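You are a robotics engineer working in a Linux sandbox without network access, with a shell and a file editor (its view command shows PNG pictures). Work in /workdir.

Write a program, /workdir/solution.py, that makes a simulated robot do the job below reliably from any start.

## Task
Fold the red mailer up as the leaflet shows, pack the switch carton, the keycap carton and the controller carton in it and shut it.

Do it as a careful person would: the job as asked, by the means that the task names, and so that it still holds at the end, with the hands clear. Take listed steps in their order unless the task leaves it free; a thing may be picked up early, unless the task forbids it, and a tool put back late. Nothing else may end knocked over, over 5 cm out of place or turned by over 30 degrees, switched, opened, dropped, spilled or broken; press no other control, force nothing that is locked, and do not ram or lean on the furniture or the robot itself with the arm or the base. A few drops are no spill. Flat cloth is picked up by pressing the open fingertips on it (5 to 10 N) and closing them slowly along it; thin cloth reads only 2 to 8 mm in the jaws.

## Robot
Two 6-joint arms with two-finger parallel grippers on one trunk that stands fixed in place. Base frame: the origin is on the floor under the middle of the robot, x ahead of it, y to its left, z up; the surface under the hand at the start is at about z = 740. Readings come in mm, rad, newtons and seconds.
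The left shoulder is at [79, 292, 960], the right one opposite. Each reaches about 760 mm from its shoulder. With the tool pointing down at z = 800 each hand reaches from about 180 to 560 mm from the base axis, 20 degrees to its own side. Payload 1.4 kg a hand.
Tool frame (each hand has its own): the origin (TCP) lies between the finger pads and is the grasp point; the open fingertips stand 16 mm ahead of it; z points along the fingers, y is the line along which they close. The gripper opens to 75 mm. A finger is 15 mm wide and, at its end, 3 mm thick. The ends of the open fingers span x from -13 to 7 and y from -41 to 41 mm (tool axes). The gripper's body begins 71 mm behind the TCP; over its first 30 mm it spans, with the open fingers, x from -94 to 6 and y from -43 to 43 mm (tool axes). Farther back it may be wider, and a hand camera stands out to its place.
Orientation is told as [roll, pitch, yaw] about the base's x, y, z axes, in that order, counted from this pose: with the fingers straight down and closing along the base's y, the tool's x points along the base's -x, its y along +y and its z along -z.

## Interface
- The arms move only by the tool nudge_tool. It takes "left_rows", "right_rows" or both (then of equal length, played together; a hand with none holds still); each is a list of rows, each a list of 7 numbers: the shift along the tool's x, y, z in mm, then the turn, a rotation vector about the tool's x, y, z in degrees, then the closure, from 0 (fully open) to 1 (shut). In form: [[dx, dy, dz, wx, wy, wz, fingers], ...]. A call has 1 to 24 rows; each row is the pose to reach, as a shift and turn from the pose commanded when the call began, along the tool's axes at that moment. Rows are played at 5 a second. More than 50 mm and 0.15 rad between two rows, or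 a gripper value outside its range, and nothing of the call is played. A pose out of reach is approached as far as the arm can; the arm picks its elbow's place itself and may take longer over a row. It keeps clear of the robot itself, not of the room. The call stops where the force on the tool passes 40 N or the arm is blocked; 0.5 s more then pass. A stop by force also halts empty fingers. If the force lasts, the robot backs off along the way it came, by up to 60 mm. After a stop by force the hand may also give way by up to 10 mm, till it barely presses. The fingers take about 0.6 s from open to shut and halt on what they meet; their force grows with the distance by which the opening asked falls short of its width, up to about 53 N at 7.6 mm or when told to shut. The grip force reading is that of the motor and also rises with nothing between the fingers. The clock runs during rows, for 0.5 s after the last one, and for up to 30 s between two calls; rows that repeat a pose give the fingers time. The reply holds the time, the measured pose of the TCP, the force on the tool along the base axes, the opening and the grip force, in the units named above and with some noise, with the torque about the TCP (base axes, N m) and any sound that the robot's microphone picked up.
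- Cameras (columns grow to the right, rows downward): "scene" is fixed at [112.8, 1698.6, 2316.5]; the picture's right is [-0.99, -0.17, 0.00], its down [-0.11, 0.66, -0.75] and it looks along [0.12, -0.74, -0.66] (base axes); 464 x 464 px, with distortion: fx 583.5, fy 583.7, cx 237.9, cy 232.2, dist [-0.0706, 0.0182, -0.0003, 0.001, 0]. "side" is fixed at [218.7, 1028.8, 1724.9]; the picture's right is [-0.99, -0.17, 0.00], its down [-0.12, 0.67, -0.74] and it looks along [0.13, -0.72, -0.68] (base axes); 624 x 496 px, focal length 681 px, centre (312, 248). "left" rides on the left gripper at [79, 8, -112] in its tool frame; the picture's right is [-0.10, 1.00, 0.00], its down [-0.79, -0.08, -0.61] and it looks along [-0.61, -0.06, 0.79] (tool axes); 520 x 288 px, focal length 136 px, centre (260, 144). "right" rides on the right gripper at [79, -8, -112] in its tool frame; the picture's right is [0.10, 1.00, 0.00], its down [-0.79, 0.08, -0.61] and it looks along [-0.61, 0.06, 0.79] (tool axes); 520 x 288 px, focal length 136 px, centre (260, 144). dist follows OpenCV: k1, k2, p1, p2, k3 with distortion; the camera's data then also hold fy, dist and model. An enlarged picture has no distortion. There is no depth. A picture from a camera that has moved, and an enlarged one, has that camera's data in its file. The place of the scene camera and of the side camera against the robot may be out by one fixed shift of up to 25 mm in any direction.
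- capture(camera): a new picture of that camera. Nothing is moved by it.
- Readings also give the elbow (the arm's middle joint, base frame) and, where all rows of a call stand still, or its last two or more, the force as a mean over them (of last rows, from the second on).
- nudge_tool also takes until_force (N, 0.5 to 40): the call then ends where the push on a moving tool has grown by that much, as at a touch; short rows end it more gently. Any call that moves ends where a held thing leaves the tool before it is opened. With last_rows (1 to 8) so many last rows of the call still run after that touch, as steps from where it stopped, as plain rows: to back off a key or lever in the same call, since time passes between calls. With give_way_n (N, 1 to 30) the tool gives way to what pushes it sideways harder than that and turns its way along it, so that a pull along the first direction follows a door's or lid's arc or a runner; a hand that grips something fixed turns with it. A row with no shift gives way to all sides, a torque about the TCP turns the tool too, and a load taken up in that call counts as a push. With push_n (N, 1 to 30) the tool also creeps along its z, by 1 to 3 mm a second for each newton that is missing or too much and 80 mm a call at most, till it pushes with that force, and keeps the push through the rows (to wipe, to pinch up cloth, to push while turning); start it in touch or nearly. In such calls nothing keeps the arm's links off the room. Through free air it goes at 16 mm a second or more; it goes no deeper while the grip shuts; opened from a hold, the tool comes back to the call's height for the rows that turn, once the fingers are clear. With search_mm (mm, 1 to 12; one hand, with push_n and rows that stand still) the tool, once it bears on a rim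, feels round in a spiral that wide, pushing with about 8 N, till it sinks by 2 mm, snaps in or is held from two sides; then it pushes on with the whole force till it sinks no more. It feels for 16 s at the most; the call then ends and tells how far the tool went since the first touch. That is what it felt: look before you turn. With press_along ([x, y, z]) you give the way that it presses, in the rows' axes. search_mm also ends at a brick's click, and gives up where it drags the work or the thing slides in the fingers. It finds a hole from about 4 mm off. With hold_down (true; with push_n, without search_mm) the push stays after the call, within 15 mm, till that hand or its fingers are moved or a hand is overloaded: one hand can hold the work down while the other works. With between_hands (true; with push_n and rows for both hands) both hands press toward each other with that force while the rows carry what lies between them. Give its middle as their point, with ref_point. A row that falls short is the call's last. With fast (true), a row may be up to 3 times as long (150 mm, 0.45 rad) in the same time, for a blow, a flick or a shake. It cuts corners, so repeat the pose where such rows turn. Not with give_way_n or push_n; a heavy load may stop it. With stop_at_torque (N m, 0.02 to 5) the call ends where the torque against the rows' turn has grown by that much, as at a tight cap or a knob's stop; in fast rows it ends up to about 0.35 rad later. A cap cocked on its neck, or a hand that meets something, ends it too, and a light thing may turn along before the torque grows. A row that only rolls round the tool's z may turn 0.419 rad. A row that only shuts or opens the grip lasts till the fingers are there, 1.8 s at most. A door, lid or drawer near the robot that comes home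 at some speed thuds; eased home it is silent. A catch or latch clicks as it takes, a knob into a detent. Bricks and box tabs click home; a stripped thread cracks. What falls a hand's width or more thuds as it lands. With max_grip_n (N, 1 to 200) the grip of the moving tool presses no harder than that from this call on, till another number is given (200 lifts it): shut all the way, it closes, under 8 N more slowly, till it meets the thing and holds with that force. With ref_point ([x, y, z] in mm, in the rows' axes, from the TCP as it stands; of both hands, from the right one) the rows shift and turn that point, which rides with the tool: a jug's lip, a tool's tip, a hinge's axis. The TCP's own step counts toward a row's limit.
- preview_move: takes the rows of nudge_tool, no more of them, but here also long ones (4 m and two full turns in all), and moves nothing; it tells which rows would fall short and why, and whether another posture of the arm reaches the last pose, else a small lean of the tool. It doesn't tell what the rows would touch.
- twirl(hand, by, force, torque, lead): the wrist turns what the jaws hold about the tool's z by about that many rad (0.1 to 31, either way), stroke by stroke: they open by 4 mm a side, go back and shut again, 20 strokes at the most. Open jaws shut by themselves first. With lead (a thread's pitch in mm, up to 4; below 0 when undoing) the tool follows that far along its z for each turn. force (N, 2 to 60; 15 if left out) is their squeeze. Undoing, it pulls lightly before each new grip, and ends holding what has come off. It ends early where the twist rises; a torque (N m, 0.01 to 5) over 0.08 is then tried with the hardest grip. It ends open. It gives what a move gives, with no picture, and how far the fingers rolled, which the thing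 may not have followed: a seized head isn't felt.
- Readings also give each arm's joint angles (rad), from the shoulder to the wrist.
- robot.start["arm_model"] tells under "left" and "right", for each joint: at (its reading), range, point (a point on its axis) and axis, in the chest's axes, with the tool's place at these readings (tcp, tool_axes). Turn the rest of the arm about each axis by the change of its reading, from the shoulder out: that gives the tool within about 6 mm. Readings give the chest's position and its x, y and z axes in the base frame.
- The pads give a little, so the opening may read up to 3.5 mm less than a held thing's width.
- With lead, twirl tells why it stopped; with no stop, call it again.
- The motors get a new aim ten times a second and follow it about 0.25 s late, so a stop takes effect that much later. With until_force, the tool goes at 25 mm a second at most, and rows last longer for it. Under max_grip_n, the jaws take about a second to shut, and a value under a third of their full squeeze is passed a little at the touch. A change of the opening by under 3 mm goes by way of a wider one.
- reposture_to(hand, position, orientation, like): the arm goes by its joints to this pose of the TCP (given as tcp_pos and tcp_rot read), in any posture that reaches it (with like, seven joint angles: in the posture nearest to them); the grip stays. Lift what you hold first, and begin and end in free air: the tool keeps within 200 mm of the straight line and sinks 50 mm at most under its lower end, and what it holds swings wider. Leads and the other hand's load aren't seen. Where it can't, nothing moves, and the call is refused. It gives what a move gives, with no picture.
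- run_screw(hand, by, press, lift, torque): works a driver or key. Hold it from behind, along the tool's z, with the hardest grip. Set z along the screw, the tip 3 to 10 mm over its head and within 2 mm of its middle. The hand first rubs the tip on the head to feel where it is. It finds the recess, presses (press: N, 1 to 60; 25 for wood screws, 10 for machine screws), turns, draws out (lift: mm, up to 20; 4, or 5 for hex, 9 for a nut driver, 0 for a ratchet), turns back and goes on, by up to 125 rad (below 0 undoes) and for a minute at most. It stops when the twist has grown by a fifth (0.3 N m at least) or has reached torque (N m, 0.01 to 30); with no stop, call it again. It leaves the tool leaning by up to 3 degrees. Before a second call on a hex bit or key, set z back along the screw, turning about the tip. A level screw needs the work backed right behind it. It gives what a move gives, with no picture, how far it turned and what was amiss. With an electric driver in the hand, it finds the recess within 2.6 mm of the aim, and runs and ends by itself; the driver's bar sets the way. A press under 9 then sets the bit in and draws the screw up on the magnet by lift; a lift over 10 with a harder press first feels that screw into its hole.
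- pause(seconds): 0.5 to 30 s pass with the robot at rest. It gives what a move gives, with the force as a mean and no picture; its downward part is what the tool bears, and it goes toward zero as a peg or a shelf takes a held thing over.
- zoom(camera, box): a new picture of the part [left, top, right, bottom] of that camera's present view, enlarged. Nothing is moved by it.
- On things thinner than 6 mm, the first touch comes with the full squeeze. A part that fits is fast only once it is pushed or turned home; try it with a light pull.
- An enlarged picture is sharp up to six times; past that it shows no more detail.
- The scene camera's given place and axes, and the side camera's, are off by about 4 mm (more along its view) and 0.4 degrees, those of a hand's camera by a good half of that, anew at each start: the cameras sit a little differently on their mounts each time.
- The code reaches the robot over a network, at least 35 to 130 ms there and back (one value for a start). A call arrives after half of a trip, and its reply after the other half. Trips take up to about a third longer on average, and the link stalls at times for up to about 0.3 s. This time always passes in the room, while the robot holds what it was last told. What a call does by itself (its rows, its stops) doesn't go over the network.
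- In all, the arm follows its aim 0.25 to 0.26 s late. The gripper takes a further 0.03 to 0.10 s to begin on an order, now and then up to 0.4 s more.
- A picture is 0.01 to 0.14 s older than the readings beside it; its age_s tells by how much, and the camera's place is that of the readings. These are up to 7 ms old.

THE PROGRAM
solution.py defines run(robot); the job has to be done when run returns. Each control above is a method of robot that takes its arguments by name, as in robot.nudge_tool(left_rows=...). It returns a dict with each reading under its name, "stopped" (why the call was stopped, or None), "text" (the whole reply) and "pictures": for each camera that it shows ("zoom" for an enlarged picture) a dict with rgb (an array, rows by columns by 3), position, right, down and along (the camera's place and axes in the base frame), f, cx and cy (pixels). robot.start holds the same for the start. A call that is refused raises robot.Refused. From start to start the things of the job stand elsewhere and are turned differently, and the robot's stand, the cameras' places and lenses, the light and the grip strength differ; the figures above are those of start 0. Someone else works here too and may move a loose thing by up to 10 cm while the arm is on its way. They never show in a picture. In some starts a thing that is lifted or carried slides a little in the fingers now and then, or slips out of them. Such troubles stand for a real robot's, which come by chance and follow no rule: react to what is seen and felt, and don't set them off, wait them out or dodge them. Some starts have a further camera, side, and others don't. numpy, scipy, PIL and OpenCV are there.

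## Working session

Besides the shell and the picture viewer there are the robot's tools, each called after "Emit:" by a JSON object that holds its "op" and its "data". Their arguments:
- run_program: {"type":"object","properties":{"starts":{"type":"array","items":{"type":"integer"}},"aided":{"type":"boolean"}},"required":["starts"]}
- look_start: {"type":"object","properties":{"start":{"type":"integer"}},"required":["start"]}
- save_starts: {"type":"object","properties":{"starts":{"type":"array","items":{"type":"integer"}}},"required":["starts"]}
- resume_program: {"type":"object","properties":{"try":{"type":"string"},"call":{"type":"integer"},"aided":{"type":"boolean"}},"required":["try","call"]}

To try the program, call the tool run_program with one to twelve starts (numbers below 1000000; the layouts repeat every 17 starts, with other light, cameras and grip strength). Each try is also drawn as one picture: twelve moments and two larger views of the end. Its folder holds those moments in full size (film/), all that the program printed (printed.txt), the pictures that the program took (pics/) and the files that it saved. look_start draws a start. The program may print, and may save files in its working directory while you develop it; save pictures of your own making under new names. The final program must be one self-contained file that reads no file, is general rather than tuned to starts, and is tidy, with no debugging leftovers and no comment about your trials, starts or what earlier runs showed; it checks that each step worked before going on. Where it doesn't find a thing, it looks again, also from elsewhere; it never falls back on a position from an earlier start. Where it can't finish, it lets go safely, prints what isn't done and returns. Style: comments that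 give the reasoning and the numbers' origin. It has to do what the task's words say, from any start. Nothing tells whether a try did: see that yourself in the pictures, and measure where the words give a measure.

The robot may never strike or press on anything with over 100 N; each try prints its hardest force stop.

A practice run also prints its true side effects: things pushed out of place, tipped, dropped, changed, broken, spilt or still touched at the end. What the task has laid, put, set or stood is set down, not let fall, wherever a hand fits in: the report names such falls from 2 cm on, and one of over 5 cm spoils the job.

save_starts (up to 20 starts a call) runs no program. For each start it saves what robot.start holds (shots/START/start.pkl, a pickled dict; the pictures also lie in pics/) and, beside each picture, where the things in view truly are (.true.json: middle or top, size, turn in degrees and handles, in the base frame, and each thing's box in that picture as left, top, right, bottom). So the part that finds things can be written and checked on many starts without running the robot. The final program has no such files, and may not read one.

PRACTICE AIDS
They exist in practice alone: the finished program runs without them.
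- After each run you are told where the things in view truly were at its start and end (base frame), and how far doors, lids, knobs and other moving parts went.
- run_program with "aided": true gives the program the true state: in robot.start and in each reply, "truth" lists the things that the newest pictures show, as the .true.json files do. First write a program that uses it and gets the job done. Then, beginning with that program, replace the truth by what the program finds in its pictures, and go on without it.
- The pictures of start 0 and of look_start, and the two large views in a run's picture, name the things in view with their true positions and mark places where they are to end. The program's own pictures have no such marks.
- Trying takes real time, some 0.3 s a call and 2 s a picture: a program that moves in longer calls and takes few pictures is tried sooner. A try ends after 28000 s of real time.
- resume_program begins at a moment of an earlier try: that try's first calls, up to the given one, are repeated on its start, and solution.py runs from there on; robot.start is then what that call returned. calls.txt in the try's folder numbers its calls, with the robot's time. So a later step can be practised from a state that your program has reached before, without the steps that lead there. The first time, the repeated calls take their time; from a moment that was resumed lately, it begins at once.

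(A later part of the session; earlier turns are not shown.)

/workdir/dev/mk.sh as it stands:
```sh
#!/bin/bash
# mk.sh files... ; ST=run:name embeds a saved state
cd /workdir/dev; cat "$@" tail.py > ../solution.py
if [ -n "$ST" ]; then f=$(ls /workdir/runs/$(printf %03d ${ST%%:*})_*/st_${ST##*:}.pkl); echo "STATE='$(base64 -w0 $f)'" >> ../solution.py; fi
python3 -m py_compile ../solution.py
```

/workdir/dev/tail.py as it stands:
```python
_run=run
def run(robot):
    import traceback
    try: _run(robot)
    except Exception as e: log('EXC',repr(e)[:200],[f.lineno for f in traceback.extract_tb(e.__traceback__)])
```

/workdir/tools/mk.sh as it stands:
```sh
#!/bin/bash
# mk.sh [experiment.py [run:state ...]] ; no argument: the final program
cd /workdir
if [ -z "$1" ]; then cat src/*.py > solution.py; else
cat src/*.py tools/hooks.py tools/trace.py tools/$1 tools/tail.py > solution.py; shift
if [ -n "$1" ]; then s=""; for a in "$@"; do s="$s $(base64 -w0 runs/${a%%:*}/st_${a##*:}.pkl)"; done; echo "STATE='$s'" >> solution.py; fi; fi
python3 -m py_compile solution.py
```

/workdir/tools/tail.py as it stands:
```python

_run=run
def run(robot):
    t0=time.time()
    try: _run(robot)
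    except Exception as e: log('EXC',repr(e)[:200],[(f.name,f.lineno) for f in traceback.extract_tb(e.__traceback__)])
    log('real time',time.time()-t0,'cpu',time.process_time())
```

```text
truly, at the end (base frame, mm): red mailer middle [448.0, 0.0, 741.0], turned -88.0 degrees; switch carton middle [448.0, 53.0, 752.0], turned 1.0 degrees; red mailer inside top [452.0, 0.0, 743.0], turned -88.0 degrees; keycap carton middle [452.0, -51.0, 751.0], turned -175.0 degrees; controller carton middle [445.0, 1.0, 751.0], turned -177.0 degrees; red mailer left wall top middle [445.0, 90.0, 800.0], turned to 88.2 degrees (shut 90.0, open 0.0); red mailer right wall top middle [451.0, -90.0, 799.0], turned to 94.6 degrees (shut 90.0, open 0.0); red mailer right front ear middle [420.0, -91.0, 771.0], turned to 89.4 degrees (shut 90.0, open 0.0); red mailer left front ear middle [414.0, 89.0, 771.0], turned to 89.4 degrees (shut 90.0, open 0.0); red mailer left outer wall middle [445.0, 94.0, 771.0], turned to 89.5 degrees (shut 90.0, open 0.0); red mailer right outer wall middle [451.0, -93.0, 771.0], turned to 89.6 degrees (shut 90.0, open 0.0); red mailer left inner wall middle [445.0, 87.0, 772.0], turned to 91.1 degrees (shut 90.0, open 0.0); red mailer left lid wing middle [446.0, 83.0, 776.0], turned to 88.9 degrees (shut 90.0, open 0.0); red mailer right lid wing middle [452.0, -82.0, 776.0], turned to 87.7 degrees (shut 90.0, open 0.0); red mailer right inner wall middle [451.0, -87.0, 771.0], turned to 85.8 degrees (shut 90.0, open 0.0); red mailer left back ear middle [474.0, 91.0, 769.0], turned to 89.4 degrees (shut 90.0, open 0.0)
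truly, parts that move: red mailer right inner wall turns from 90 (shut) to 0 (open) degrees: -0 at the start, -0 to 112.6 on the way, 85.8 at the end; red mailer right wall top turns from 90 (shut) to 0 (open) degrees: -0 at the start, -0.2 to 94.6 on the way, 94.6 at the end; red mailer right front ear turns from 90 (shut) to 0 (open) degrees: -0 at the start, -12.5 to 151.1 on the way, 89.4 at the end; red mailer right outer wall turns from 90 (shut) to 0 (open) degrees: -0 at the start, -0 to 90.4 on the way, 89.6 at the end; red mailer right back ear turns from 90 (shut) to 0 (open) degrees: 0 at the start, -6.7 to 143.2 on the way, 89.5 at the end; red mailer front wall turns from 90 (shut) to 0 (open) degrees: 0 at the start, 0 to 140.8 on the way, 85 at the end; red mailer left inner wall turns from 90 (shut) to 0 (open) degrees: -0 at the start, -0 to 110.3 on the way, 91.1 at the end; red mailer left wall top turns from 90 (shut) to 0 (open) degrees: -0 at the start, -0.2 to 94.3 on the way, 88.2 at the end
The mailer is folded, packed and shut.

start 346: the program ran to its end; ended at 612 s after 316 calls; force stops 0; side effects: none; picture: runs/121_start346/film.png
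truly, at the start (base frame, mm): red mailer middle [267.0, -15.0, 741.0], turned -90.0 degrees; switch carton middle [481.0, 258.0, 749.0], turned 28.0 degrees; red mailer inside top [271.0, -15.0, 743.0], turned -90.0 degrees; keycap carton middle [305.0, -359.0, 748.0], turned 104.0 degrees; controller carton middle [474.0, -413.0, 748.0], turned -112.0 degrees; red mailer right inner wall middle [267.0, -202.0, 741.0], turned to -0.0 degrees (shut 90.0, open 0.0); red mailer right wall top middle [267.0, -170.0, 741.0], turned to -0.0 degrees (shut 90.0, open 0.0); red mailer left outer wall middle [268.0, 107.0, 741.0], turned to -0.0 degrees (shut 90.0, open 0.0); red mailer right outer wall middle [267.0, -138.0, 741.0], turned to -0.0 degrees (shut 90.0, open 0.0); red mailer right back ear middle [346.0, -128.0, 741.0], turned to 0.0 degrees (shut 90.0, open 0.0); red mailer front wall middle [187.0, -15.0, 741.0], turned to 0.0 degrees (shut 90.0, open 0.0); red mailer back wall middle [348.0, -16.0, 741.0], turned to -0.0 degrees (shut 90.0, open 0.0); red mailer left front ear middle [189.0, 97.0, 741.0], turned to -0.0 degrees (shut 90.0, open 0.0); red mailer left back ear middle [347.0, 97.0, 741.0], turned to 0.0 degrees (shut 90.0, open 0.0); red mailer left wall top middle [268.0, 139.0, 741.0], turned to -0.0 degrees (shut 90.0, open 0.0); red mailer left inner wall middle [268.0, 171.0, 741.0], turned to -0.0 degrees (shut 90.0, open 0.0)
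truly, at the end (base frame, mm): red mailer middle [435.0, 10.0, 741.0], turned -90.0 degrees; switch carton middle [438.0, 63.0, 752.0], turned 0.0 degrees; red mailer inside top [439.0, 10.0, 743.0], turned -90.0 degrees; keycap carton middle [436.0, -40.0, 751.0], turned 180.0 degrees; controller carton middle [433.0, 11.0, 751.0], turned 180.0 degrees; red mailer right wall top middle [435.0, -80.0, 799.0], turned to 92.0 degrees (shut 90.0, open 0.0); red mailer left wall top middle [436.0, 100.0, 800.0], turned to 86.4 degrees (shut 90.0, open 0.0); red mailer right outer wall middle [435.0, -84.0, 771.0], turned to 89.5 degrees (shut 90.0, open 0.0); red mailer right front ear middle [403.0, -80.0, 771.0], turned to 89.4 degrees (shut 90.0, open 0.0); red mailer left front ear middle [404.0, 100.0, 771.0], turned to 89.4 degrees (shut 90.0, open 0.0); red mailer left outer wall middle [436.0, 103.0, 771.0], turned to 89.5 degrees (shut 90.0, open 0.0); red mailer right inner wall middle [435.0, -77.0, 771.0], turned to 87.5 degrees (shut 90.0, open 0.0); red mailer right lid wing middle [436.0, -73.0, 776.0], turned to 88.7 degrees (shut 90.0, open 0.0); red mailer left inner wall middle [436.0, 96.0, 772.0], turned to 92.9 degrees (shut 90.0, open 0.0); red mailer right back ear middle [463.0, -80.0, 769.0], turned to 89.4 degrees (shut 90.0, open 0.0); red mailer left lid wing middle [437.0, 92.0, 776.0], turned to 88.9 degrees (shut 90.0, open 0.0)
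truly, parts that move: red mailer right inner wall turns from 90 (shut) to 0 (open) degrees: -0 at the start, -0 to 109.6 on the way, 87.5 at the end; red mailer right wall top turns from 90 (shut) to 0 (open) degrees: -0 at the start, -0.2 to 92.2 on the way, 92 at the end; red mailer left outer wall turns from 90 (shut) to 0 (open) degrees: -0 at the start, -0.1 to 90.4 on the way, 89.5 at the end; red mailer right outer wall turns from 90 (shut) to 0 (open) degrees: -0 at the start, -0 to 90.4 on the way, 89.5 at the end; red mailer right back ear turns from 90 (shut) to 0 (open) degrees: 0 at the start, -6.6 to 141.1 on the way, 89.4 at the end; red mailer front wall turns from 90 (shut) to 0 (open) degrees: 0 at the start, 0 to 139.7 on the way, 84.3 at the end; red mailer back wall turns from 90 (shut) to 0 (open) degrees: -0 at the start, -0 to 91.3 on the way, 91.3 at the end; red mailer left front ear turns from 90 (shut) to 0 (open) degrees: -0 at the start, -10.2 to 148.1 on the way, 89.4 at the end
The mailer is folded, packed and shut.

start 347: the program ran to its end; ended at 666 s after 348 calls; force stops 0; side effects: none; picture: runs/121_start347/film.png
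truly, at the start (base frame, mm): red mailer middle [390.0, -100.0, 741.0], turned 30.0 degrees; switch carton middle [564.0, 121.0, 749.0], turned -76.0 degrees; red mailer inside top [388.0, -97.0, 743.0], turned 30.0 degrees; keycap carton middle [475.0, -419.0, 748.0], turned -166.0 degrees; controller carton middle [343.0, -302.0, 748.0], turned -64.0 degrees; red mailer lid middle [311.0, 39.0, 741.0], turned to -0.0 degrees (shut 90.0, open 0.0); red mailer left lid wing middle [221.0, -12.0, 741.0], turned to 0.0 degrees (shut 90.0, open 0.0); red mailer tuck flap middle [274.0, 104.0, 741.0], turned to -0.0 degrees (shut 90.0, open 0.0); red mailer back wall middle [350.0, -30.0, 741.0], turned to -0.0 degrees (shut 90.0, open 0.0); red mailer left back ear middle [253.0, -87.0, 741.0], turned to 0.0 degrees (shut 90.0, open 0.0); red mailer left front ear middle [331.0, -224.0, 741.0], turned to -0.0 degrees (shut 90.0, open 0.0); red mailer right lid wing middle [401.0, 90.0, 741.0], turned to 0.0 degrees (shut 90.0, open 0.0); red mailer right back ear middle [449.0, 24.0, 741.0], turned to 0.0 degrees (shut 90.0, open 0.0); red mailer left outer wall middle [283.0, -161.0, 741.0], turned to -0.0 degrees (shut 90.0, open 0.0); red mailer left wall top middle [255.0, -177.0, 741.0], turned to -0.0 degrees (shut 90.0, open 0.0); red mailer left inner wall middle [228.0, -192.0, 741.0], turned to -0.0 degrees (shut 90.0, open 0.0)
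truly, at the end (base frame, mm): red mailer middle [420.0, -12.0, 741.0], turned -88.0 degrees; switch carton middle [417.0, 39.0, 752.0], turned 2.0 degrees; controller carton middle [417.0, -12.0, 751.0], turned 3.0 degrees; red mailer left wall top middle [417.0, 78.0, 800.0], turned to 88.8 degrees (shut 90.0, open 0.0); red mailer right wall top middle [423.0, -102.0, 799.0], turned to 92.8 degrees (shut 90.0, open 0.0); red mailer left outer wall middle [417.0, 82.0, 771.0], turned to 89.5 degrees (shut 90.0, open 0.0); red mailer right front ear middle [391.0, -103.0, 771.0], turned to 89.4 degrees (shut 90.0, open 0.0); red mailer right outer wall middle [423.0, -105.0, 771.0], turned to 89.5 degrees (shut 90.0, open 0.0); red mailer left front ear middle [385.0, 77.0, 771.0], turned to 89.4 degrees (shut 90.0, open 0.0); red mailer left inner wall middle [417.0, 75.0, 771.0], turned to 90.5 degrees (shut 90.0, open 0.0); red mailer left lid wing middle [418.0, 71.0, 776.0], turned to 88.9 degrees (shut 90.0, open 0.0); red mailer right inner wall middle [423.0, -98.0, 771.0], turned to 87.0 degrees (shut 90.0, open 0.0); red mailer left back ear middle [445.0, 79.0, 769.0], turned to 89.4 degrees (shut 90.0, open 0.0); red mailer lid middle [420.0, -12.0, 797.0], turned to 91.3 degrees (shut 90.0, open 0.0); red mailer front wall middle [366.0, -14.0, 770.0], turned to 84.5 degrees (shut 90.0, open 0.0); red mailer tuck flap middle [371.0, -14.0, 769.0], turned to 88.1 degrees (shut 90.0, open 0.0)
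truly, parts that move: red mailer lid turns from 90 (shut) to 0 (open) degrees: -0 at the start, -1.8 to 91.4 on the way, 91.3 at the end; red mailer left lid wing turns from 90 (shut) to 0 (open) degrees: 0 at the start, -1.5 to 90.4 on the way, 88.9 at the end; red mailer tuck flap turns from 90 (shut) to 0 (open) degrees: -0 at the start, -1.2 to 116.8 on the way, 88.1 at the end; red mailer back wall turns from 90 (shut) to 0 (open) degrees: -0 at the start, -0 to 91.3 on the way, 91.3 at the end; red mailer left back ear turns from 90 (shut) to 0 (open) degrees: 0 at the start, -7.1 to 141.2 on the way, 89.4 at the end; red mailer left front ear turns from 90 (shut) to 0 (open) degrees: -0 at the start, -8.9 to 152.2 on the way, 89.4 at the end; red mailer right lid wing turns from 90 (shut) to 0 (open) degrees: 0 at the start, -0.3 to 91.4 on the way, 88.3 at the end; red mailer right back ear turns from 90 (shut) to 0 (open) degrees: 0 at the start, -7.1 to 142.9 on the way, 89.5 at the end
The mailer is folded, packed and shut.

start 348: the program ran to its end; ended at 620 s after 316 calls; force stops 0; side effects: none; picture: runs/121_start348/film.png
truly, at the start (base frame, mm): red mailer middle [336.0, 47.0, 741.0], turned -117.0 degrees; switch carton middle [546.0, 211.0, 749.0], turned -101.0 degrees; red mailer inside top [340.0, 45.0, 743.0], turned -117.0 degrees; keycap carton middle [482.0, -353.0, 748.0], turned -162.0 degrees; controller carton middle [521.0, -196.0, 748.0], turned 172.0 degrees; red mailer left front ear middle [316.0, 183.0, 741.0], turned to -0.0 degrees (shut 90.0, open 0.0); red mailer front wall middle [265.0, 83.0, 741.0], turned to 0.0 degrees (shut 90.0, open 0.0); red mailer left outer wall middle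 [392.0, 156.0, 741.0], turned to -0.0 degrees (shut 90.0, open 0.0); red mailer left wall top middle [406.0, 185.0, 741.0], turned to -0.0 degrees (shut 90.0, open 0.0); red mailer left back ear middle [458.0, 111.0, 741.0], turned to 0.0 degrees (shut 90.0, open 0.0); red mailer left inner wall middle [420.0, 213.0, 741.0], turned to -0.0 degrees (shut 90.0, open 0.0); red mailer back wall middle [408.0, 10.0, 741.0], turned to -0.0 degrees (shut 90.0, open 0.0); red mailer right front ear middle [215.0, -18.0, 741.0], turned to -0.0 degrees (shut 90.0, open 0.0); red mailer right outer wall middle [281.0, -63.0, 741.0], turned to -0.0 degrees (shut 90.0, open 0.0); red mailer right inner wall middle [253.0, -120.0, 741.0], turned to -0.0 degrees (shut 90.0, open 0.0); red mailer right wall top middle [267.0, -92.0, 741.0], turned to -0.0 degrees (shut 90.0, open 0.0)
truly, at the end (base frame, mm): red mailer middle [454.0, 2.0, 741.0], turned -89.0 degrees; switch carton middle [454.0, 55.0, 752.0], turned 180.0 degrees; red mailer inside top [458.0, 2.0, 743.0], turned -89.0 degrees; keycap carton middle [453.0, -50.0, 751.0], turned -177.0 degrees; controller carton middle [450.0, 3.0, 751.0], turned -179.0 degrees; red mailer right wall top middle [456.0, -88.0, 799.0], turned to 94.0 degrees (shut 90.0, open 0.0); red mailer left wall top middle [452.0, 92.0, 800.0], turned to 86.4 degrees (shut 90.0, open 0.0); red mailer right front ear middle [424.0, -89.0, 771.0], turned to 89.4 degrees (shut 90.0, open 0.0); red mailer right outer wall middle [456.0, -91.0, 771.0], turned to 89.6 degrees (shut 90.0, open 0.0); red mailer left outer wall middle [452.0, 96.0, 771.0], turned to 89.5 degrees (shut 90.0, open 0.0); red mailer left front ear middle [420.0, 92.0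, 771.0], turned to 89.4 degrees (shut 90.0, open 0.0); red mailer right inner wall middle [456.0, -85.0, 771.0], turned to 85.8 degrees (shut 90.0, open 0.0); red mailer left inner wall middle [452.0, 88.0, 772.0], turned to 92.9 degrees (shut 90.0, open 0.0); red mailer left lid wing middle [453.0, 84.0, 776.0], turned to 88.9 degrees (shut 90.0, open 0.0); red mailer right back ear middle [484.0, -87.0, 769.0], turned to 89.5 degrees (shut 90.0, open 0.0); red mailer left back ear middle [480.0, 93.0, 769.0], turned to 89.4 degrees (shut 90.0, open 0.0)
truly, parts that move: red mailer left front ear turns from 90 (shut) to 0 (open) degrees: -0 at the start, -12.7 to 146.1 on the way, 89.4 at the end; red mailer front wall turns from 90 (shut) to 0 (open) degrees: 0 at the start, 0 to 140.9 on the way, 84.8 at the end; red mailer left outer wall turns from 90 (shut) to 0 (open) degrees: -0 at the start, -0.1 to 90.4 on the way, 89.5 at the end; red mailer left wall top turns from 90 (shut) to 0 (open) degrees: -0 at the start, -0.2 to 95 on the way, 86.4 at the end; red mailer left back ear turns from 90 (shut) to 0 (open) degrees: 0 at the start, -6.3 to 142.9 on the way, 89.4 at the end; red mailer left inner wall turns from 90 (shut) to 0 (open) degrees: -0 at the start, -0.1 to 111.8 on the way, 92.9 at the end; red mailer back wall turns from 90 (shut) to 0 (open) degrees: -0 at the start, -0 to 91.3 on the way, 91.3 at the end; red mailer right front ear turns from 90 (shut) to 0 (open) degrees: -0 at the start, -12.7 to 151 on the way, 89.4 at the end
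The mailer is folded, packed and shut.

start 349: the program ran to its end; ended at 626 s after 328 calls; force stops 0; side effects: none; picture: runs/121_start349/film.png
truly, at the start (base frame, mm): red mailer middle [262.0, 40.0, 741.0], turned -91.0 degrees; switch carton middle [326.0, 309.0, 749.0], turned -44.0 degrees; red mailer inside top [266.0, 40.0, 743.0], turned -91.0 degrees; keycap carton middle [530.0, -195.0, 748.0], turned -87.0 degrees; controller carton middle [358.0, -159.0, 748.0], turned 40.0 degrees; red mailer left back ear middle [343.0, 151.0, 741.0], turned to 0.0 degrees (shut 90.0, open 0.0); red mailer left lid wing middle [424.0, 140.0, 741.0], turned to 0.0 degrees (shut 90.0, open 0.0); red mailer left outer wall middle [264.0, 162.0, 741.0], turned to -0.0 degrees (shut 90.0, open 0.0); red mailer left wall top middle [265.0, 195.0, 741.0], turned to -0.0 degrees (shut 90.0, open 0.0); red mailer left inner wall middle [266.0, 226.0, 741.0], turned to -0.0 degrees (shut 90.0, open 0.0); red mailer back wall middle [343.0, 38.0, 741.0], turned to -0.0 degrees (shut 90.0, open 0.0); red mailer right inner wall middle [258.0, -146.0, 741.0], turned to -0.0 degrees (shut 90.0, open 0.0); red mailer right wall top middle [259.0, -115.0, 741.0], turned to -0.0 degrees (shut 90.0, open 0.0); red mailer right outer wall middle [260.0, -82.0, 741.0], turned to -0.0 degrees (shut 90.0, open 0.0); red mailer lid middle [421.0, 37.0, 741.0], turned to -0.0 degrees (shut 90.0, open 0.0); red mailer right back ear middle [339.0, -74.0, 741.0], turned to 0.0 degrees (shut 90.0, open 0.0)
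truly, at the end (base frame, mm): red mailer middle [440.0, 1.0, 741.0], turned -90.0 degrees; switch carton middle [442.0, 56.0, 752.0], turned -1.0 degrees; controller carton middle [439.0, 1.0, 751.0], turned 0.0 degrees; red mailer right wall top middle [440.0, -89.0, 799.0], turned to 94.8 degrees (shut 90.0, open 0.0); red mailer left wall top middle [440.0, 91.0, 800.0], turned to 89.0 degrees (shut 90.0, open 0.0); red mailer right outer wall middle [440.0, -93.0, 771.0], turned to 89.5 degrees (shut 90.0, open 0.0); red mailer right front ear middle [409.0, -89.0, 771.0], turned to 89.4 degrees (shut 90.0, open 0.0); red mailer left outer wall middle [440.0, 94.0, 771.0], turned to 89.5 degrees (shut 90.0, open 0.0); red mailer left front ear middle [408.0, 91.0, 771.0], turned to 89.4 degrees (shut 90.0, open 0.0); red mailer right lid wing middle [441.0, -82.0, 776.0], turned to 88.8 degrees (shut 90.0, open 0.0); red mailer right inner wall middle [440.0, -86.0, 771.0], turned to 84.6 degrees (shut 90.0, open 0.0); red mailer left inner wall middle [440.0, 87.0, 771.0], turned to 90.3 degrees (shut 90.0, open 0.0); red mailer left lid wing middle [441.0, 83.0, 776.0], turned to 88.9 degrees (shut 90.0, open 0.0); red mailer right back ear middle [468.0, -89.0, 769.0], turned to 89.5 degrees (shut 90.0, open 0.0); red mailer left back ear middle [468.0, 91.0, 769.0], turned to 89.4 degrees (shut 90.0, open 0.0); red mailer lid middle [440.0, 1.0, 797.0], turned to 91.3 degrees (shut 90.0, open 0.0)
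truly, parts that move: red mailer left back ear turns from 90 (shut) to 0 (open) degrees: 0 at the start, -8 to 139.8 on the way, 89.4 at the end; red mailer left lid wing turns from 90 (shut) to 0 (open) degrees: 0 at the start, -0.8 to 91.9 on the way, 88.9 at the end; red mailer left outer wall turns from 90 (shut) to 0 (open) degrees: -0 at the start, -0.1 to 90.4 on the way, 89.5 at the end; red mailer left wall top turns from 90 (shut) to 0 (open) degrees: -0 at the start, -0.2 to 98 on the way, 89 at the end; red mailer left inner wall turns from 90 (shut) to 0 (open) degrees: -0 at the start, -0.1 to 111 on the way, 90.3 at the end; red mailer back wall turns from 90 (shut) to 0 (open) degrees: -0 at the start, -0 to 91.3 on the way, 91.3 at the end; red mailer right inner wall turns from 90 (shut) to 0 (open) degrees: -0 at the start, -0 to 111.1 on the way, 84.6 at the end; red mailer right wall top turns from 90 (shut) to 0 (open) degrees: -0 at the start, -0.2 to 97.6 on the way, 94.8 at the end
The mailer is folded, packed and shut.

start 350: the program ran to its end; ended at 589 s after 312 calls; force stops 0; side effects: none; picture: runs/121_start350/film.png
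truly, at the start (base frame, mm): red mailer middle [297.0, -37.0, 741.0], turned -95.0 degrees; switch carton middle [447.0, 299.0, 749.0], turned 53.0 degrees; red mailer inside top [301.0, -38.0, 743.0], turned -95.0 degrees; keycap carton middle [494.0, -269.0, 748.0], turned 56.0 degrees; controller carton middle [220.0, -316.0, 748.0], turned 38.0 degrees; red mailer left outer wall middle [308.0, 85.0, 741.0], turned to -0.0 degrees (shut 90.0, open 0.0); red mailer left wall top middle [311.0, 117.0, 741.0], turned to -0.0 degrees (shut 90.0, open 0.0); red mailer right inner wall middle [279.0, -223.0, 741.0], turned to -0.0 degrees (shut 90.0, open 0.0); red mailer right wall top middle [282.0, -192.0, 741.0], turned to -0.0 degrees (shut 90.0, open 0.0); red mailer left back ear middle [386.0, 67.0, 741.0], turned to 0.0 degrees (shut 90.0, open 0.0); red mailer left inner wall middle [314.0, 148.0, 741.0], turned to -0.0 degrees (shut 90.0, open 0.0); red mailer right back ear middle [365.0, -157.0, 741.0], turned to 0.0 degrees (shut 90.0, open 0.0); red mailer right outer wall middle [285.0, -159.0, 741.0], turned to -0.0 degrees (shut 90.0, open 0.0); red mailer left front ear middle [229.0, 82.0, 741.0], turned to -0.0 degrees (shut 90.0, open 0.0); red mailer right lid wing middle [446.0, -155.0, 741.0], turned to 0.0 degrees (shut 90.0, open 0.0); red mailer back wall middle [377.0, -45.0, 741.0], turned to -0.0 degrees (shut 90.0, open 0.0)
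truly, at the end (base frame, mm): red mailer middle [434.0, -13.0, 741.0], turned -89.0 degrees; switch carton middle [434.0, 39.0, 752.0], turned -1.0 degrees; red mailer inside top [438.0, -13.0, 743.0], turned -89.0 degrees; controller carton middle [432.0, -13.0, 751.0], turned 2.0 degrees; red mailer left wall top middle [432.0, 77.0, 800.0], turned to 89.2 degrees (shut 90.0, open 0.0); red mailer right wall top middle [435.0, -104.0, 799.0], turned to 91.3 degrees (shut 90.0, open 0.0); red mailer right front ear middle [403.0, -104.0, 771.0], turned to 89.4 degrees (shut 90.0, open 0.0); red mailer left outer wall middle [432.0, 80.0, 771.0], turned to 89.5 degrees (shut 90.0, open 0.0); red mailer right outer wall middle [435.0, -107.0, 771.0], turned to 89.5 degrees (shut 90.0, open 0.0); red mailer left front ear middle [400.0, 76.0, 771.0], turned to 89.4 degrees (shut 90.0, open 0.0); red mailer left inner wall middle [432.0, 73.0, 771.0], turned to 90.1 degrees (shut 90.0, open 0.0); red mailer left lid wing middle [433.0, 69.0, 776.0], turned to 88.9 degrees (shut 90.0, open 0.0); red mailer right inner wall middle [435.0, -100.0, 771.0], turned to 88.2 degrees (shut 90.0, open 0.0); red mailer right lid wing middle [436.0, -96.0, 776.0], turned to 88.6 degrees (shut 90.0, open 0.0); red mailer left back ear middle [460.0, 77.0, 769.0], turned to 89.4 degrees (shut 90.0, open 0.0); red mailer right back ear middle [464.0, -103.0, 769.0], turned to 89.4 degrees (shut 90.0, open 0.0)
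truly, parts that move: red mailer left outer wall turns from 90 (shut) to 0 (open) degrees: -0 at the start, -0.1 to 90.4 on the way, 89.5 at the end; red mailer left wall top turns from 90 (shut) to 0 (open) degrees: -0 at the start, -0.2 to 93.6 on the way, 89.2 at the end; red mailer right inner wall turns from 90 (shut) to 0 (open) degrees: -0 at the start, -0 to 107.4 on the way, 88.2 at the end; red mailer right wall top turns from 90 (shut) to 0 (open) degrees: -0 at the start, -0.2 to 91.9 on the way, 91.3 at the end; red mailer left back ear turns from 90 (shut) to 0 (open) degrees: 0 at the start, -6.3 to 139.2 on the way, 89.4 at the end; red mailer left inner wall turns from 90 (shut) to 0 (open) degrees: -0 at the start, -0 to 110.7 on the way, 90.1 at the end; red mailer right back ear turns from 90 (shut) to 0 (open) degrees: 0 at the start, -6.3 to 141 on the way, 89.4 at the end; red mailer right outer wall turns from 90 (shut) to 0 (open) degrees: -0 at the start, -0 to 90.4 on the way, 89.5 at the end
The mailer is folded, packed and shut.

start 351: the program ran to its end; ended at 603 s after 316 calls; force stops 0; side effects: none; picture: runs/121_start351/film.png
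truly, at the start (base frame, mm): red mailer middle [285.0, 44.0, 741.0], turned -85.0 degrees; switch carton middle [415.0, 351.0, 749.0], turned -142.0 degrees; red mailer inside top [289.0, 45.0, 743.0], turned -85.0 degrees; keycap carton middle [401.0, -231.0, 748.0], turned -123.0 degrees; controller carton middle [402.0, -333.0, 748.0], turned -132.0 degrees; red mailer left back ear middle [355.0, 163.0, 741.0], turned to 0.0 degrees (shut 90.0, open 0.0); red mailer left lid wing middle [436.0, 160.0, 741.0], turned to 0.0 degrees (shut 90.0, open 0.0); red mailer left outer wall middle [275.0, 167.0, 741.0], turned to -0.0 degrees (shut 90.0, open 0.0); red mailer left wall top middle [272.0, 199.0, 741.0], turned to -0.0 degrees (shut 90.0, open 0.0); red mailer left inner wall middle [270.0, 230.0, 741.0], turned to -0.0 degrees (shut 90.0, open 0.0); red mailer back wall middle [366.0, 51.0, 741.0], turned to -0.0 degrees (shut 90.0, open 0.0); red mailer lid middle [444.0, 58.0, 741.0], turned to -0.0 degrees (shut 90.0, open 0.0); red mailer right inner wall middle [301.0, -141.0, 741.0], turned to -0.0 degrees (shut 90.0, open 0.0); red mailer right wall top middle [298.0, -110.0, 741.0], turned to -0.0 degrees (shut 90.0, open 0.0); red mailer left front ear middle [197.0, 150.0, 741.0], turned to -0.0 degrees (shut 90.0, open 0.0); red mailer right outer wall middle [295.0, -78.0, 741.0], turned to -0.0 degrees (shut 90.0, open 0.0)
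truly, at the end (base frame, mm): red mailer middle [445.0, 1.0, 741.0], turned -91.0 degrees; switch carton middle [448.0, 53.0, 752.0], turned 177.0 degrees; red mailer inside top [449.0, 1.0, 743.0], turned -91.0 degrees; keycap carton middle [444.0, -51.0, 751.0], turned -179.0 degrees; controller carton middle [443.0, 3.0, 751.0], turned 179.0 degrees; red mailer right wall top middle [444.0, -89.0, 800.0], turned to 88.5 degrees (shut 90.0, open 0.0); red mailer left wall top middle [447.0, 91.0, 800.0], turned to 87.6 degrees (shut 90.0, open 0.0); red mailer left front ear middle [415.0, 92.0, 771.0], turned to 89.4 degrees (shut 90.0, open 0.0); red mailer right outer wall middle [443.0, -93.0, 771.0], turned to 89.5 degrees (shut 90.0, open 0.0); red mailer right front ear middle [411.0, -89.0, 771.0], turned to 89.4 degrees (shut 90.0, open 0.0); red mailer left outer wall middle [447.0, 94.0, 771.0], turned to 89.5 degrees (shut 90.0, open 0.0); red mailer right inner wall middle [444.0, -86.0, 772.0], turned to 91.6 degrees (shut 90.0, open 0.0); red mailer right lid wing middle [445.0, -82.0, 776.0], turned to 88.1 degrees (shut 90.0, open 0.0); red mailer left inner wall middle [447.0, 87.0, 772.0], turned to 91.7 degrees (shut 90.0, open 0.0); red mailer left lid wing middle [448.0, 83.0, 776.0], turned to 88.9 degrees (shut 90.0, open 0.0); red mailer right back ear middle [472.0, -90.0, 769.0], turned to 89.5 degrees (shut 90.0, open 0.0)
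truly, parts that move: red mailer left back ear turns from 90 (shut) to 0 (open) degrees: 0 at the start, -6.6 to 140 on the way, 89.4 at the end; red mailer left lid wing turns from 90 (shut) to 0 (open) degrees: 0 at the start, -0.2 to 90.6 on the way, 88.9 at the end; red mailer left outer wall turns from 90 (shut) to 0 (open) degrees: -0 at the start, -0.1 to 90.4 on the way, 89.5 at the end; red mailer left wall top turns from 90 (shut) to 0 (open) degrees: -0 at the start, -0.2 to 94.5 on the way, 87.6 at the end; red mailer left inner wall turns from 90 (shut) to 0 (open) degrees: -0 at the start, -0 to 111.7 on the way, 91.7 at the end; red mailer back wall turns from 90 (shut) to 0 (open) degrees: -0 at the start, -0 to 91.3 on the way, 91.2 at the end; red mailer lid turns from 90 (shut) to 0 (open) degrees: -0 at the start, -2 to 91.4 on the way, 91.4 at the end; red mailer right inner wall turns from 90 (shut) to 0 (open) degrees: -0 at the start, -0 to 109.8 on the way, 91.6 at the end
The mailer is folded, packed and shut.
```

```bash
cd /workdir; tools/mk.sh; cmp solution.py dev/final_121.py && echo SAME; wc solution.py; python3 -m py_compile solution.py && echo OK; grep -n -i -E "truth|trial|debug|open\(|start [0-9]|run [0-9]" solution.py | head -20
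```

```text
SAME
 1799 12364 91592 solution.py
OK
```

Emit:
{"op": "run_program", "data": {"starts": [352,353,354,355,356,357,358,359,360,361,362,363]}}

```text
start 352: the program ran to its end; ended at 634 s after 339 calls; force stops 0; side effects: none; picture: runs/122_start352/film.png
truly, at the start (base frame, mm): red mailer middle [363.0, 6.0, 741.0], turned -132.0 degrees; switch carton middle [469.0, 347.0, 749.0], turned -4.0 degrees; red mailer inside top [366.0, 3.0, 743.0], turned -132.0 degrees; keycap carton middle [483.0, -300.0, 748.0], turned -73.0 degrees; controller carton middle [387.0, -328.0, 748.0], turned -169.0 degrees; red mailer front wall middle [304.0, 60.0, 741.0], turned to 0.0 degrees (shut 90.0, open 0.0); red mailer left front ear middle [381.0, 142.0, 741.0], turned to -0.0 degrees (shut 90.0, open 0.0); red mailer right lid wing middle [412.0, -178.0, 741.0], turned to 0.0 degrees (shut 90.0, open 0.0); red mailer right back ear middle [346.0, -131.0, 741.0], turned to 0.0 degrees (shut 90.0, open 0.0); red mailer left outer wall middle [446.0, 96.0, 741.0], turned to -0.0 degrees (shut 90.0, open 0.0); red mailer right front ear middle [229.0, -24.0, 741.0], turned to -0.0 degrees (shut 90.0, open 0.0); red mailer left wall top middle [468.0, 120.0, 741.0], turned to -0.0 degrees (shut 90.0, open 0.0); red mailer back wall middle [423.0, -49.0, 741.0], turned to -0.0 degrees (shut 90.0, open 0.0); red mailer right inner wall middle [238.0, -132.0, 741.0], turned to -0.0 degrees (shut 90.0, open 0.0); red mailer right wall top middle [259.0, -109.0, 741.0], turned to -0.0 degrees (shut 90.0, open 0.0); red mailer right outer wall middle [281.0, -85.0, 741.0], turned to -0.0 degrees (shut 90.0, open 0.0)
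truly, at the end (base frame, mm): red mailer middle [452.0, 8.0, 741.0], turned -89.0 degrees; switch carton middle [452.0, 63.0, 752.0], turned 1.0 degrees; red mailer inside top [456.0, 8.0, 743.0], turned -89.0 degrees; keycap carton middle [454.0, -43.0, 751.0], turned 3.0 degrees; controller carton middle [448.0, 9.0, 751.0], turned -178.0 degrees; red mailer right wall top middle [454.0, -82.0, 799.0], turned to 93.8 degrees (shut 90.0, open 0.0); red mailer left wall top middle [450.0, 98.0, 800.0], turned to 86.9 degrees (shut 90.0, open 0.0); red mailer right front ear middle [423.0, -83.0, 771.0], turned to 89.4 degrees (shut 90.0, open 0.0); red mailer right outer wall middle [455.0, -85.0, 771.0], turned to 89.6 degrees (shut 90.0, open 0.0); red mailer left front ear middle [418.0, 97.0, 771.0], turned to 89.4 degrees (shut 90.0, open 0.0); red mailer left outer wall middle [450.0, 102.0, 771.0], turned to 89.5 degrees (shut 90.0, open 0.0); red mailer right lid wing middle [455.0, -75.0, 776.0], turned to 87.9 degrees (shut 90.0, open 0.0); red mailer right inner wall middle [454.0, -79.0, 771.0], turned to 86.5 degrees (shut 90.0, open 0.0); red mailer left inner wall middle [450.0, 95.0, 772.0], turned to 92.4 degrees (shut 90.0, open 0.0); red mailer left lid wing middle [451.0, 91.0, 776.0], turned to 88.9 degrees (shut 90.0, open 0.0); red mailer right back ear middle [483.0, -81.0, 769.0], turned to 89.5 degrees (shut 90.0, open 0.0)
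truly, parts that move: red mailer front wall turns from 90 (shut) to 0 (open) degrees: 0 at the start, 0 to 140.5 on the way, 84.9 at the end; red mailer left front ear turns from 90 (shut) to 0 (open) degrees: -0 at the start, -11.9 to 149.5 on the way, 89.4 at the end; red mailer right lid wing turns from 90 (shut) to 0 (open) degrees: 0 at the start, 0 to 90.5 on the way, 87.9 at the end; red mailer right back ear turns from 90 (shut) to 0 (open) degrees: 0 at the start, -6.7 to 142.7 on the way, 89.5 at the end; red mailer left outer wall turns from 90 (shut) to 0 (open) degrees: -0 at the start, -0.1 to 90.4 on the way, 89.5 at the end; red mailer right front ear turns from 90 (shut) to 0 (open) degrees: -0 at the start, -11.9 to 148.9 on the way, 89.4 at the end; red mailer left wall top turns from 90 (shut) to 0 (open) degrees: -0 at the start, -0.2 to 94.9 on the way, 86.9 at the end; red mailer back wall turns from 90 (shut) to 0 (open) degrees: -0 at the start, -0 to 91.3 on the way, 91.3 at the end
The mailer is folded, packed and shut.

start 353: the program ran to its end; ended at 614 s after 317 calls; force stops 0; side effects: none; picture: runs/122_start353/film.png
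truly, at the start (base frame, mm): red mailer middle [303.0, 30.0, 741.0], turned -76.0 degrees; switch carton middle [605.0, 250.0, 749.0], turned 71.0 degrees; red mailer inside top [307.0, 31.0, 743.0], turned -76.0 degrees; keycap carton middle [465.0, -274.0, 748.0], turned 127.0 degrees; controller carton middle [263.0, -231.0, 748.0], turned -102.0 degrees; red mailer right wall top middle [341.0, -120.0, 741.0], turned to -0.0 degrees (shut 90.0, open 0.0); red mailer right outer wall middle [333.0, -89.0, 741.0], turned to -0.0 degrees (shut 90.0, open 0.0); red mailer right inner wall middle [349.0, -150.0, 741.0], turned to -0.0 degrees (shut 90.0, open 0.0); red mailer right front ear middle [254.0, -98.0, 741.0], turned to -0.0 degrees (shut 90.0, open 0.0); red mailer right back ear middle [407.0, -59.0, 741.0], turned to 0.0 degrees (shut 90.0, open 0.0); red mailer front wall middle [225.0, 11.0, 741.0], turned to 0.0 degrees (shut 90.0, open 0.0); red mailer left outer wall middle [273.0, 149.0, 741.0], turned to -0.0 degrees (shut 90.0, open 0.0); red mailer left front ear middle [199.0, 120.0, 741.0], turned to -0.0 degrees (shut 90.0, open 0.0); red mailer left wall top middle [265.0, 180.0, 741.0], turned to -0.0 degrees (shut 90.0, open 0.0); red mailer left back ear middle [352.0, 159.0, 741.0], turned to 0.0 degrees (shut 90.0, open 0.0); red mailer back wall middle [381.0, 50.0, 741.0], turned to -0.0 degrees (shut 90.0, open 0.0)
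truly, at the end (base frame, mm): red mailer middle [436.0, 6.0, 741.0], turned -89.0 degrees; switch carton middle [434.0, 59.0, 752.0], turned -1.0 degrees; red mailer inside top [440.0, 6.0, 743.0], turned -89.0 degrees; keycap carton middle [437.0, -46.0, 751.0], turned -177.0 degrees; controller carton middle [435.0, 6.0, 751.0], turned -178.0 degrees; red mailer right wall top middle [438.0, -84.0, 799.0], turned to 91.7 degrees (shut 90.0, open 0.0); red mailer left wall top middle [434.0, 96.0, 800.0], turned to 87.7 degrees (shut 90.0, open 0.0); red mailer right front ear middle [406.0, -85.0, 771.0], turned to 89.4 degrees (shut 90.0, open 0.0); red mailer right outer wall middle [438.0, -88.0, 771.0], turned to 89.5 degrees (shut 90.0, open 0.0); red mailer left outer wall middle [434.0, 99.0, 771.0], turned to 89.5 degrees (shut 90.0, open 0.0); red mailer left front ear middle [402.0, 95.0, 771.0], turned to 89.4 degrees (shut 90.0, open 0.0); red mailer right inner wall middle [438.0, -81.0, 771.0], turned to 87.7 degrees (shut 90.0, open 0.0); red mailer right lid wing middle [439.0, -77.0, 776.0], turned to 88.7 degrees (shut 90.0, open 0.0); red mailer left inner wall middle [434.0, 92.0, 772.0], turned to 91.6 degrees (shut 90.0, open 0.0); red mailer left lid wing middle [435.0, 88.0, 776.0], turned to 88.9 degrees (shut 90.0, open 0.0); red mailer left back ear middle [463.0, 97.0, 769.0], turned to 89.4 degrees (shut 90.0, open 0.0)
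truly, parts that move: red mailer right wall top turns from 90 (shut) to 0 (open) degrees: -0 at the start, -0.2 to 91.7 on the way, 91.7 at the end; red mailer right outer wall turns from 90 (shut) to 0 (open) degrees: -0 at the start, -0 to 90.4 on the way, 89.5 at the end; red mailer right inner wall turns from 90 (shut) to 0 (open) degrees: -0 at the start, -0 to 106.7 on the way, 87.7 at the end; red mailer right front ear turns from 90 (shut) to 0 (open) degrees: -0 at the start, -10 to 153.4 on the way, 89.4 at the end; red mailer right back ear turns from 90 (shut) to 0 (open) degrees: 0 at the start, -7.5 to 141.7 on the way, 89.5 at the end; red mailer front wall turns from 90 (shut) to 0 (open) degrees: 0 at the start, 0 to 139.6 on the way, 84.1 at the end; red mailer left outer wall turns from 90 (shut) to 0 (open) degrees: -0 at the start, -0.1 to 90.4 on the way, 89.5 at the end; red mailer left front ear turns from 90 (shut) to 0 (open) degrees: -0 at the start, -10 to 151.8 on the way, 89.4 at the end
The mailer is folded, packed and shut.

start 354: the program ran to its end; ended at 620 s after 316 calls; force stops 0; side effects: none; picture: runs/122_start354/film.png
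truly, at the start (base frame, mm): red mailer middle [320.0, -44.0, 741.0], turned -111.0 degrees; switch carton middle [536.0, 284.0, 749.0], turned 168.0 degrees; red mailer inside top [324.0, -45.0, 743.0], turned -111.0 degrees; keycap carton middle [541.0, -280.0, 748.0], turned -1.0 degrees; controller carton middle [357.0, -327.0, 748.0], turned -106.0 degrees; red mailer left front ear middle [288.0, 90.0, 741.0], turned to -0.0 degrees (shut 90.0, open 0.0); red mailer left outer wall middle [365.0, 70.0, 741.0], turned to -0.0 degrees (shut 90.0, open 0.0); red mailer left wall top middle [377.0, 100.0, 741.0], turned to -0.0 degrees (shut 90.0, open 0.0); red mailer left inner wall middle [388.0, 130.0, 741.0], turned to -0.0 degrees (shut 90.0, open 0.0); red mailer left back ear middle [435.0, 32.0, 741.0], turned to 0.0 degrees (shut 90.0, open 0.0); red mailer front wall middle [246.0, -15.0, 741.0], turned to 0.0 degrees (shut 90.0, open 0.0); red mailer back wall middle [396.0, -73.0, 741.0], turned to -0.0 degrees (shut 90.0, open 0.0); red mailer left lid wing middle [507.0, -6.0, 741.0], turned to 0.0 degrees (shut 90.0, open 0.0); red mailer right front ear middle [206.0, -120.0, 741.0], turned to -0.0 degrees (shut 90.0, open 0.0); red mailer lid middle [469.0, -102.0, 741.0], turned to -0.0 degrees (shut 90.0, open 0.0); red mailer right outer wall middle [276.0, -158.0, 741.0], turned to -0.0 degrees (shut 90.0, open 0.0)
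truly, at the end (base frame, mm): red mailer middle [442.0, 7.0, 741.0], turned -89.0 degrees; switch carton middle [443.0, 58.0, 752.0], turned -178.0 degrees; red mailer inside top [446.0, 7.0, 743.0], turned -89.0 degrees; keycap carton middle [440.0, -46.0, 751.0], turned 3.0 degrees; controller carton middle [440.0, 9.0, 751.0], turned -178.0 degrees; red mailer right wall top middle [444.0, -83.0, 799.0], turned to 94.0 degrees (shut 90.0, open 0.0); red mailer left wall top middle [440.0, 97.0, 800.0], turned to 88.0 degrees (shut 90.0, open 0.0); red mailer right front ear middle [413.0, -84.0, 771.0], turned to 89.4 degrees (shut 90.0, open 0.0); red mailer right outer wall middle [444.0, -87.0, 771.0], turned to 89.6 degrees (shut 90.0, open 0.0); red mailer left outer wall middle [440.0, 100.0, 771.0], turned to 89.5 degrees (shut 90.0, open 0.0); red mailer left front ear middle [408.0, 96.0, 771.0], turned to 89.4 degrees (shut 90.0, open 0.0); red mailer right lid wing middle [445.0, -76.0, 776.0], turned to 88.3 degrees (shut 90.0, open 0.0); red mailer right inner wall middle [444.0, -80.0, 771.0], turned to 85.8 degrees (shut 90.0, open 0.0); red mailer left inner wall middle [440.0, 93.0, 772.0], turned to 91.3 degrees (shut 90.0, open 0.0); red mailer left lid wing middle [441.0, 89.0, 776.0], turned to 88.9 degrees (shut 90.0, open 0.0); red mailer right back ear middle [473.0, -83.0, 769.0], turned to 89.5 degrees (shut 90.0, open 0.0)
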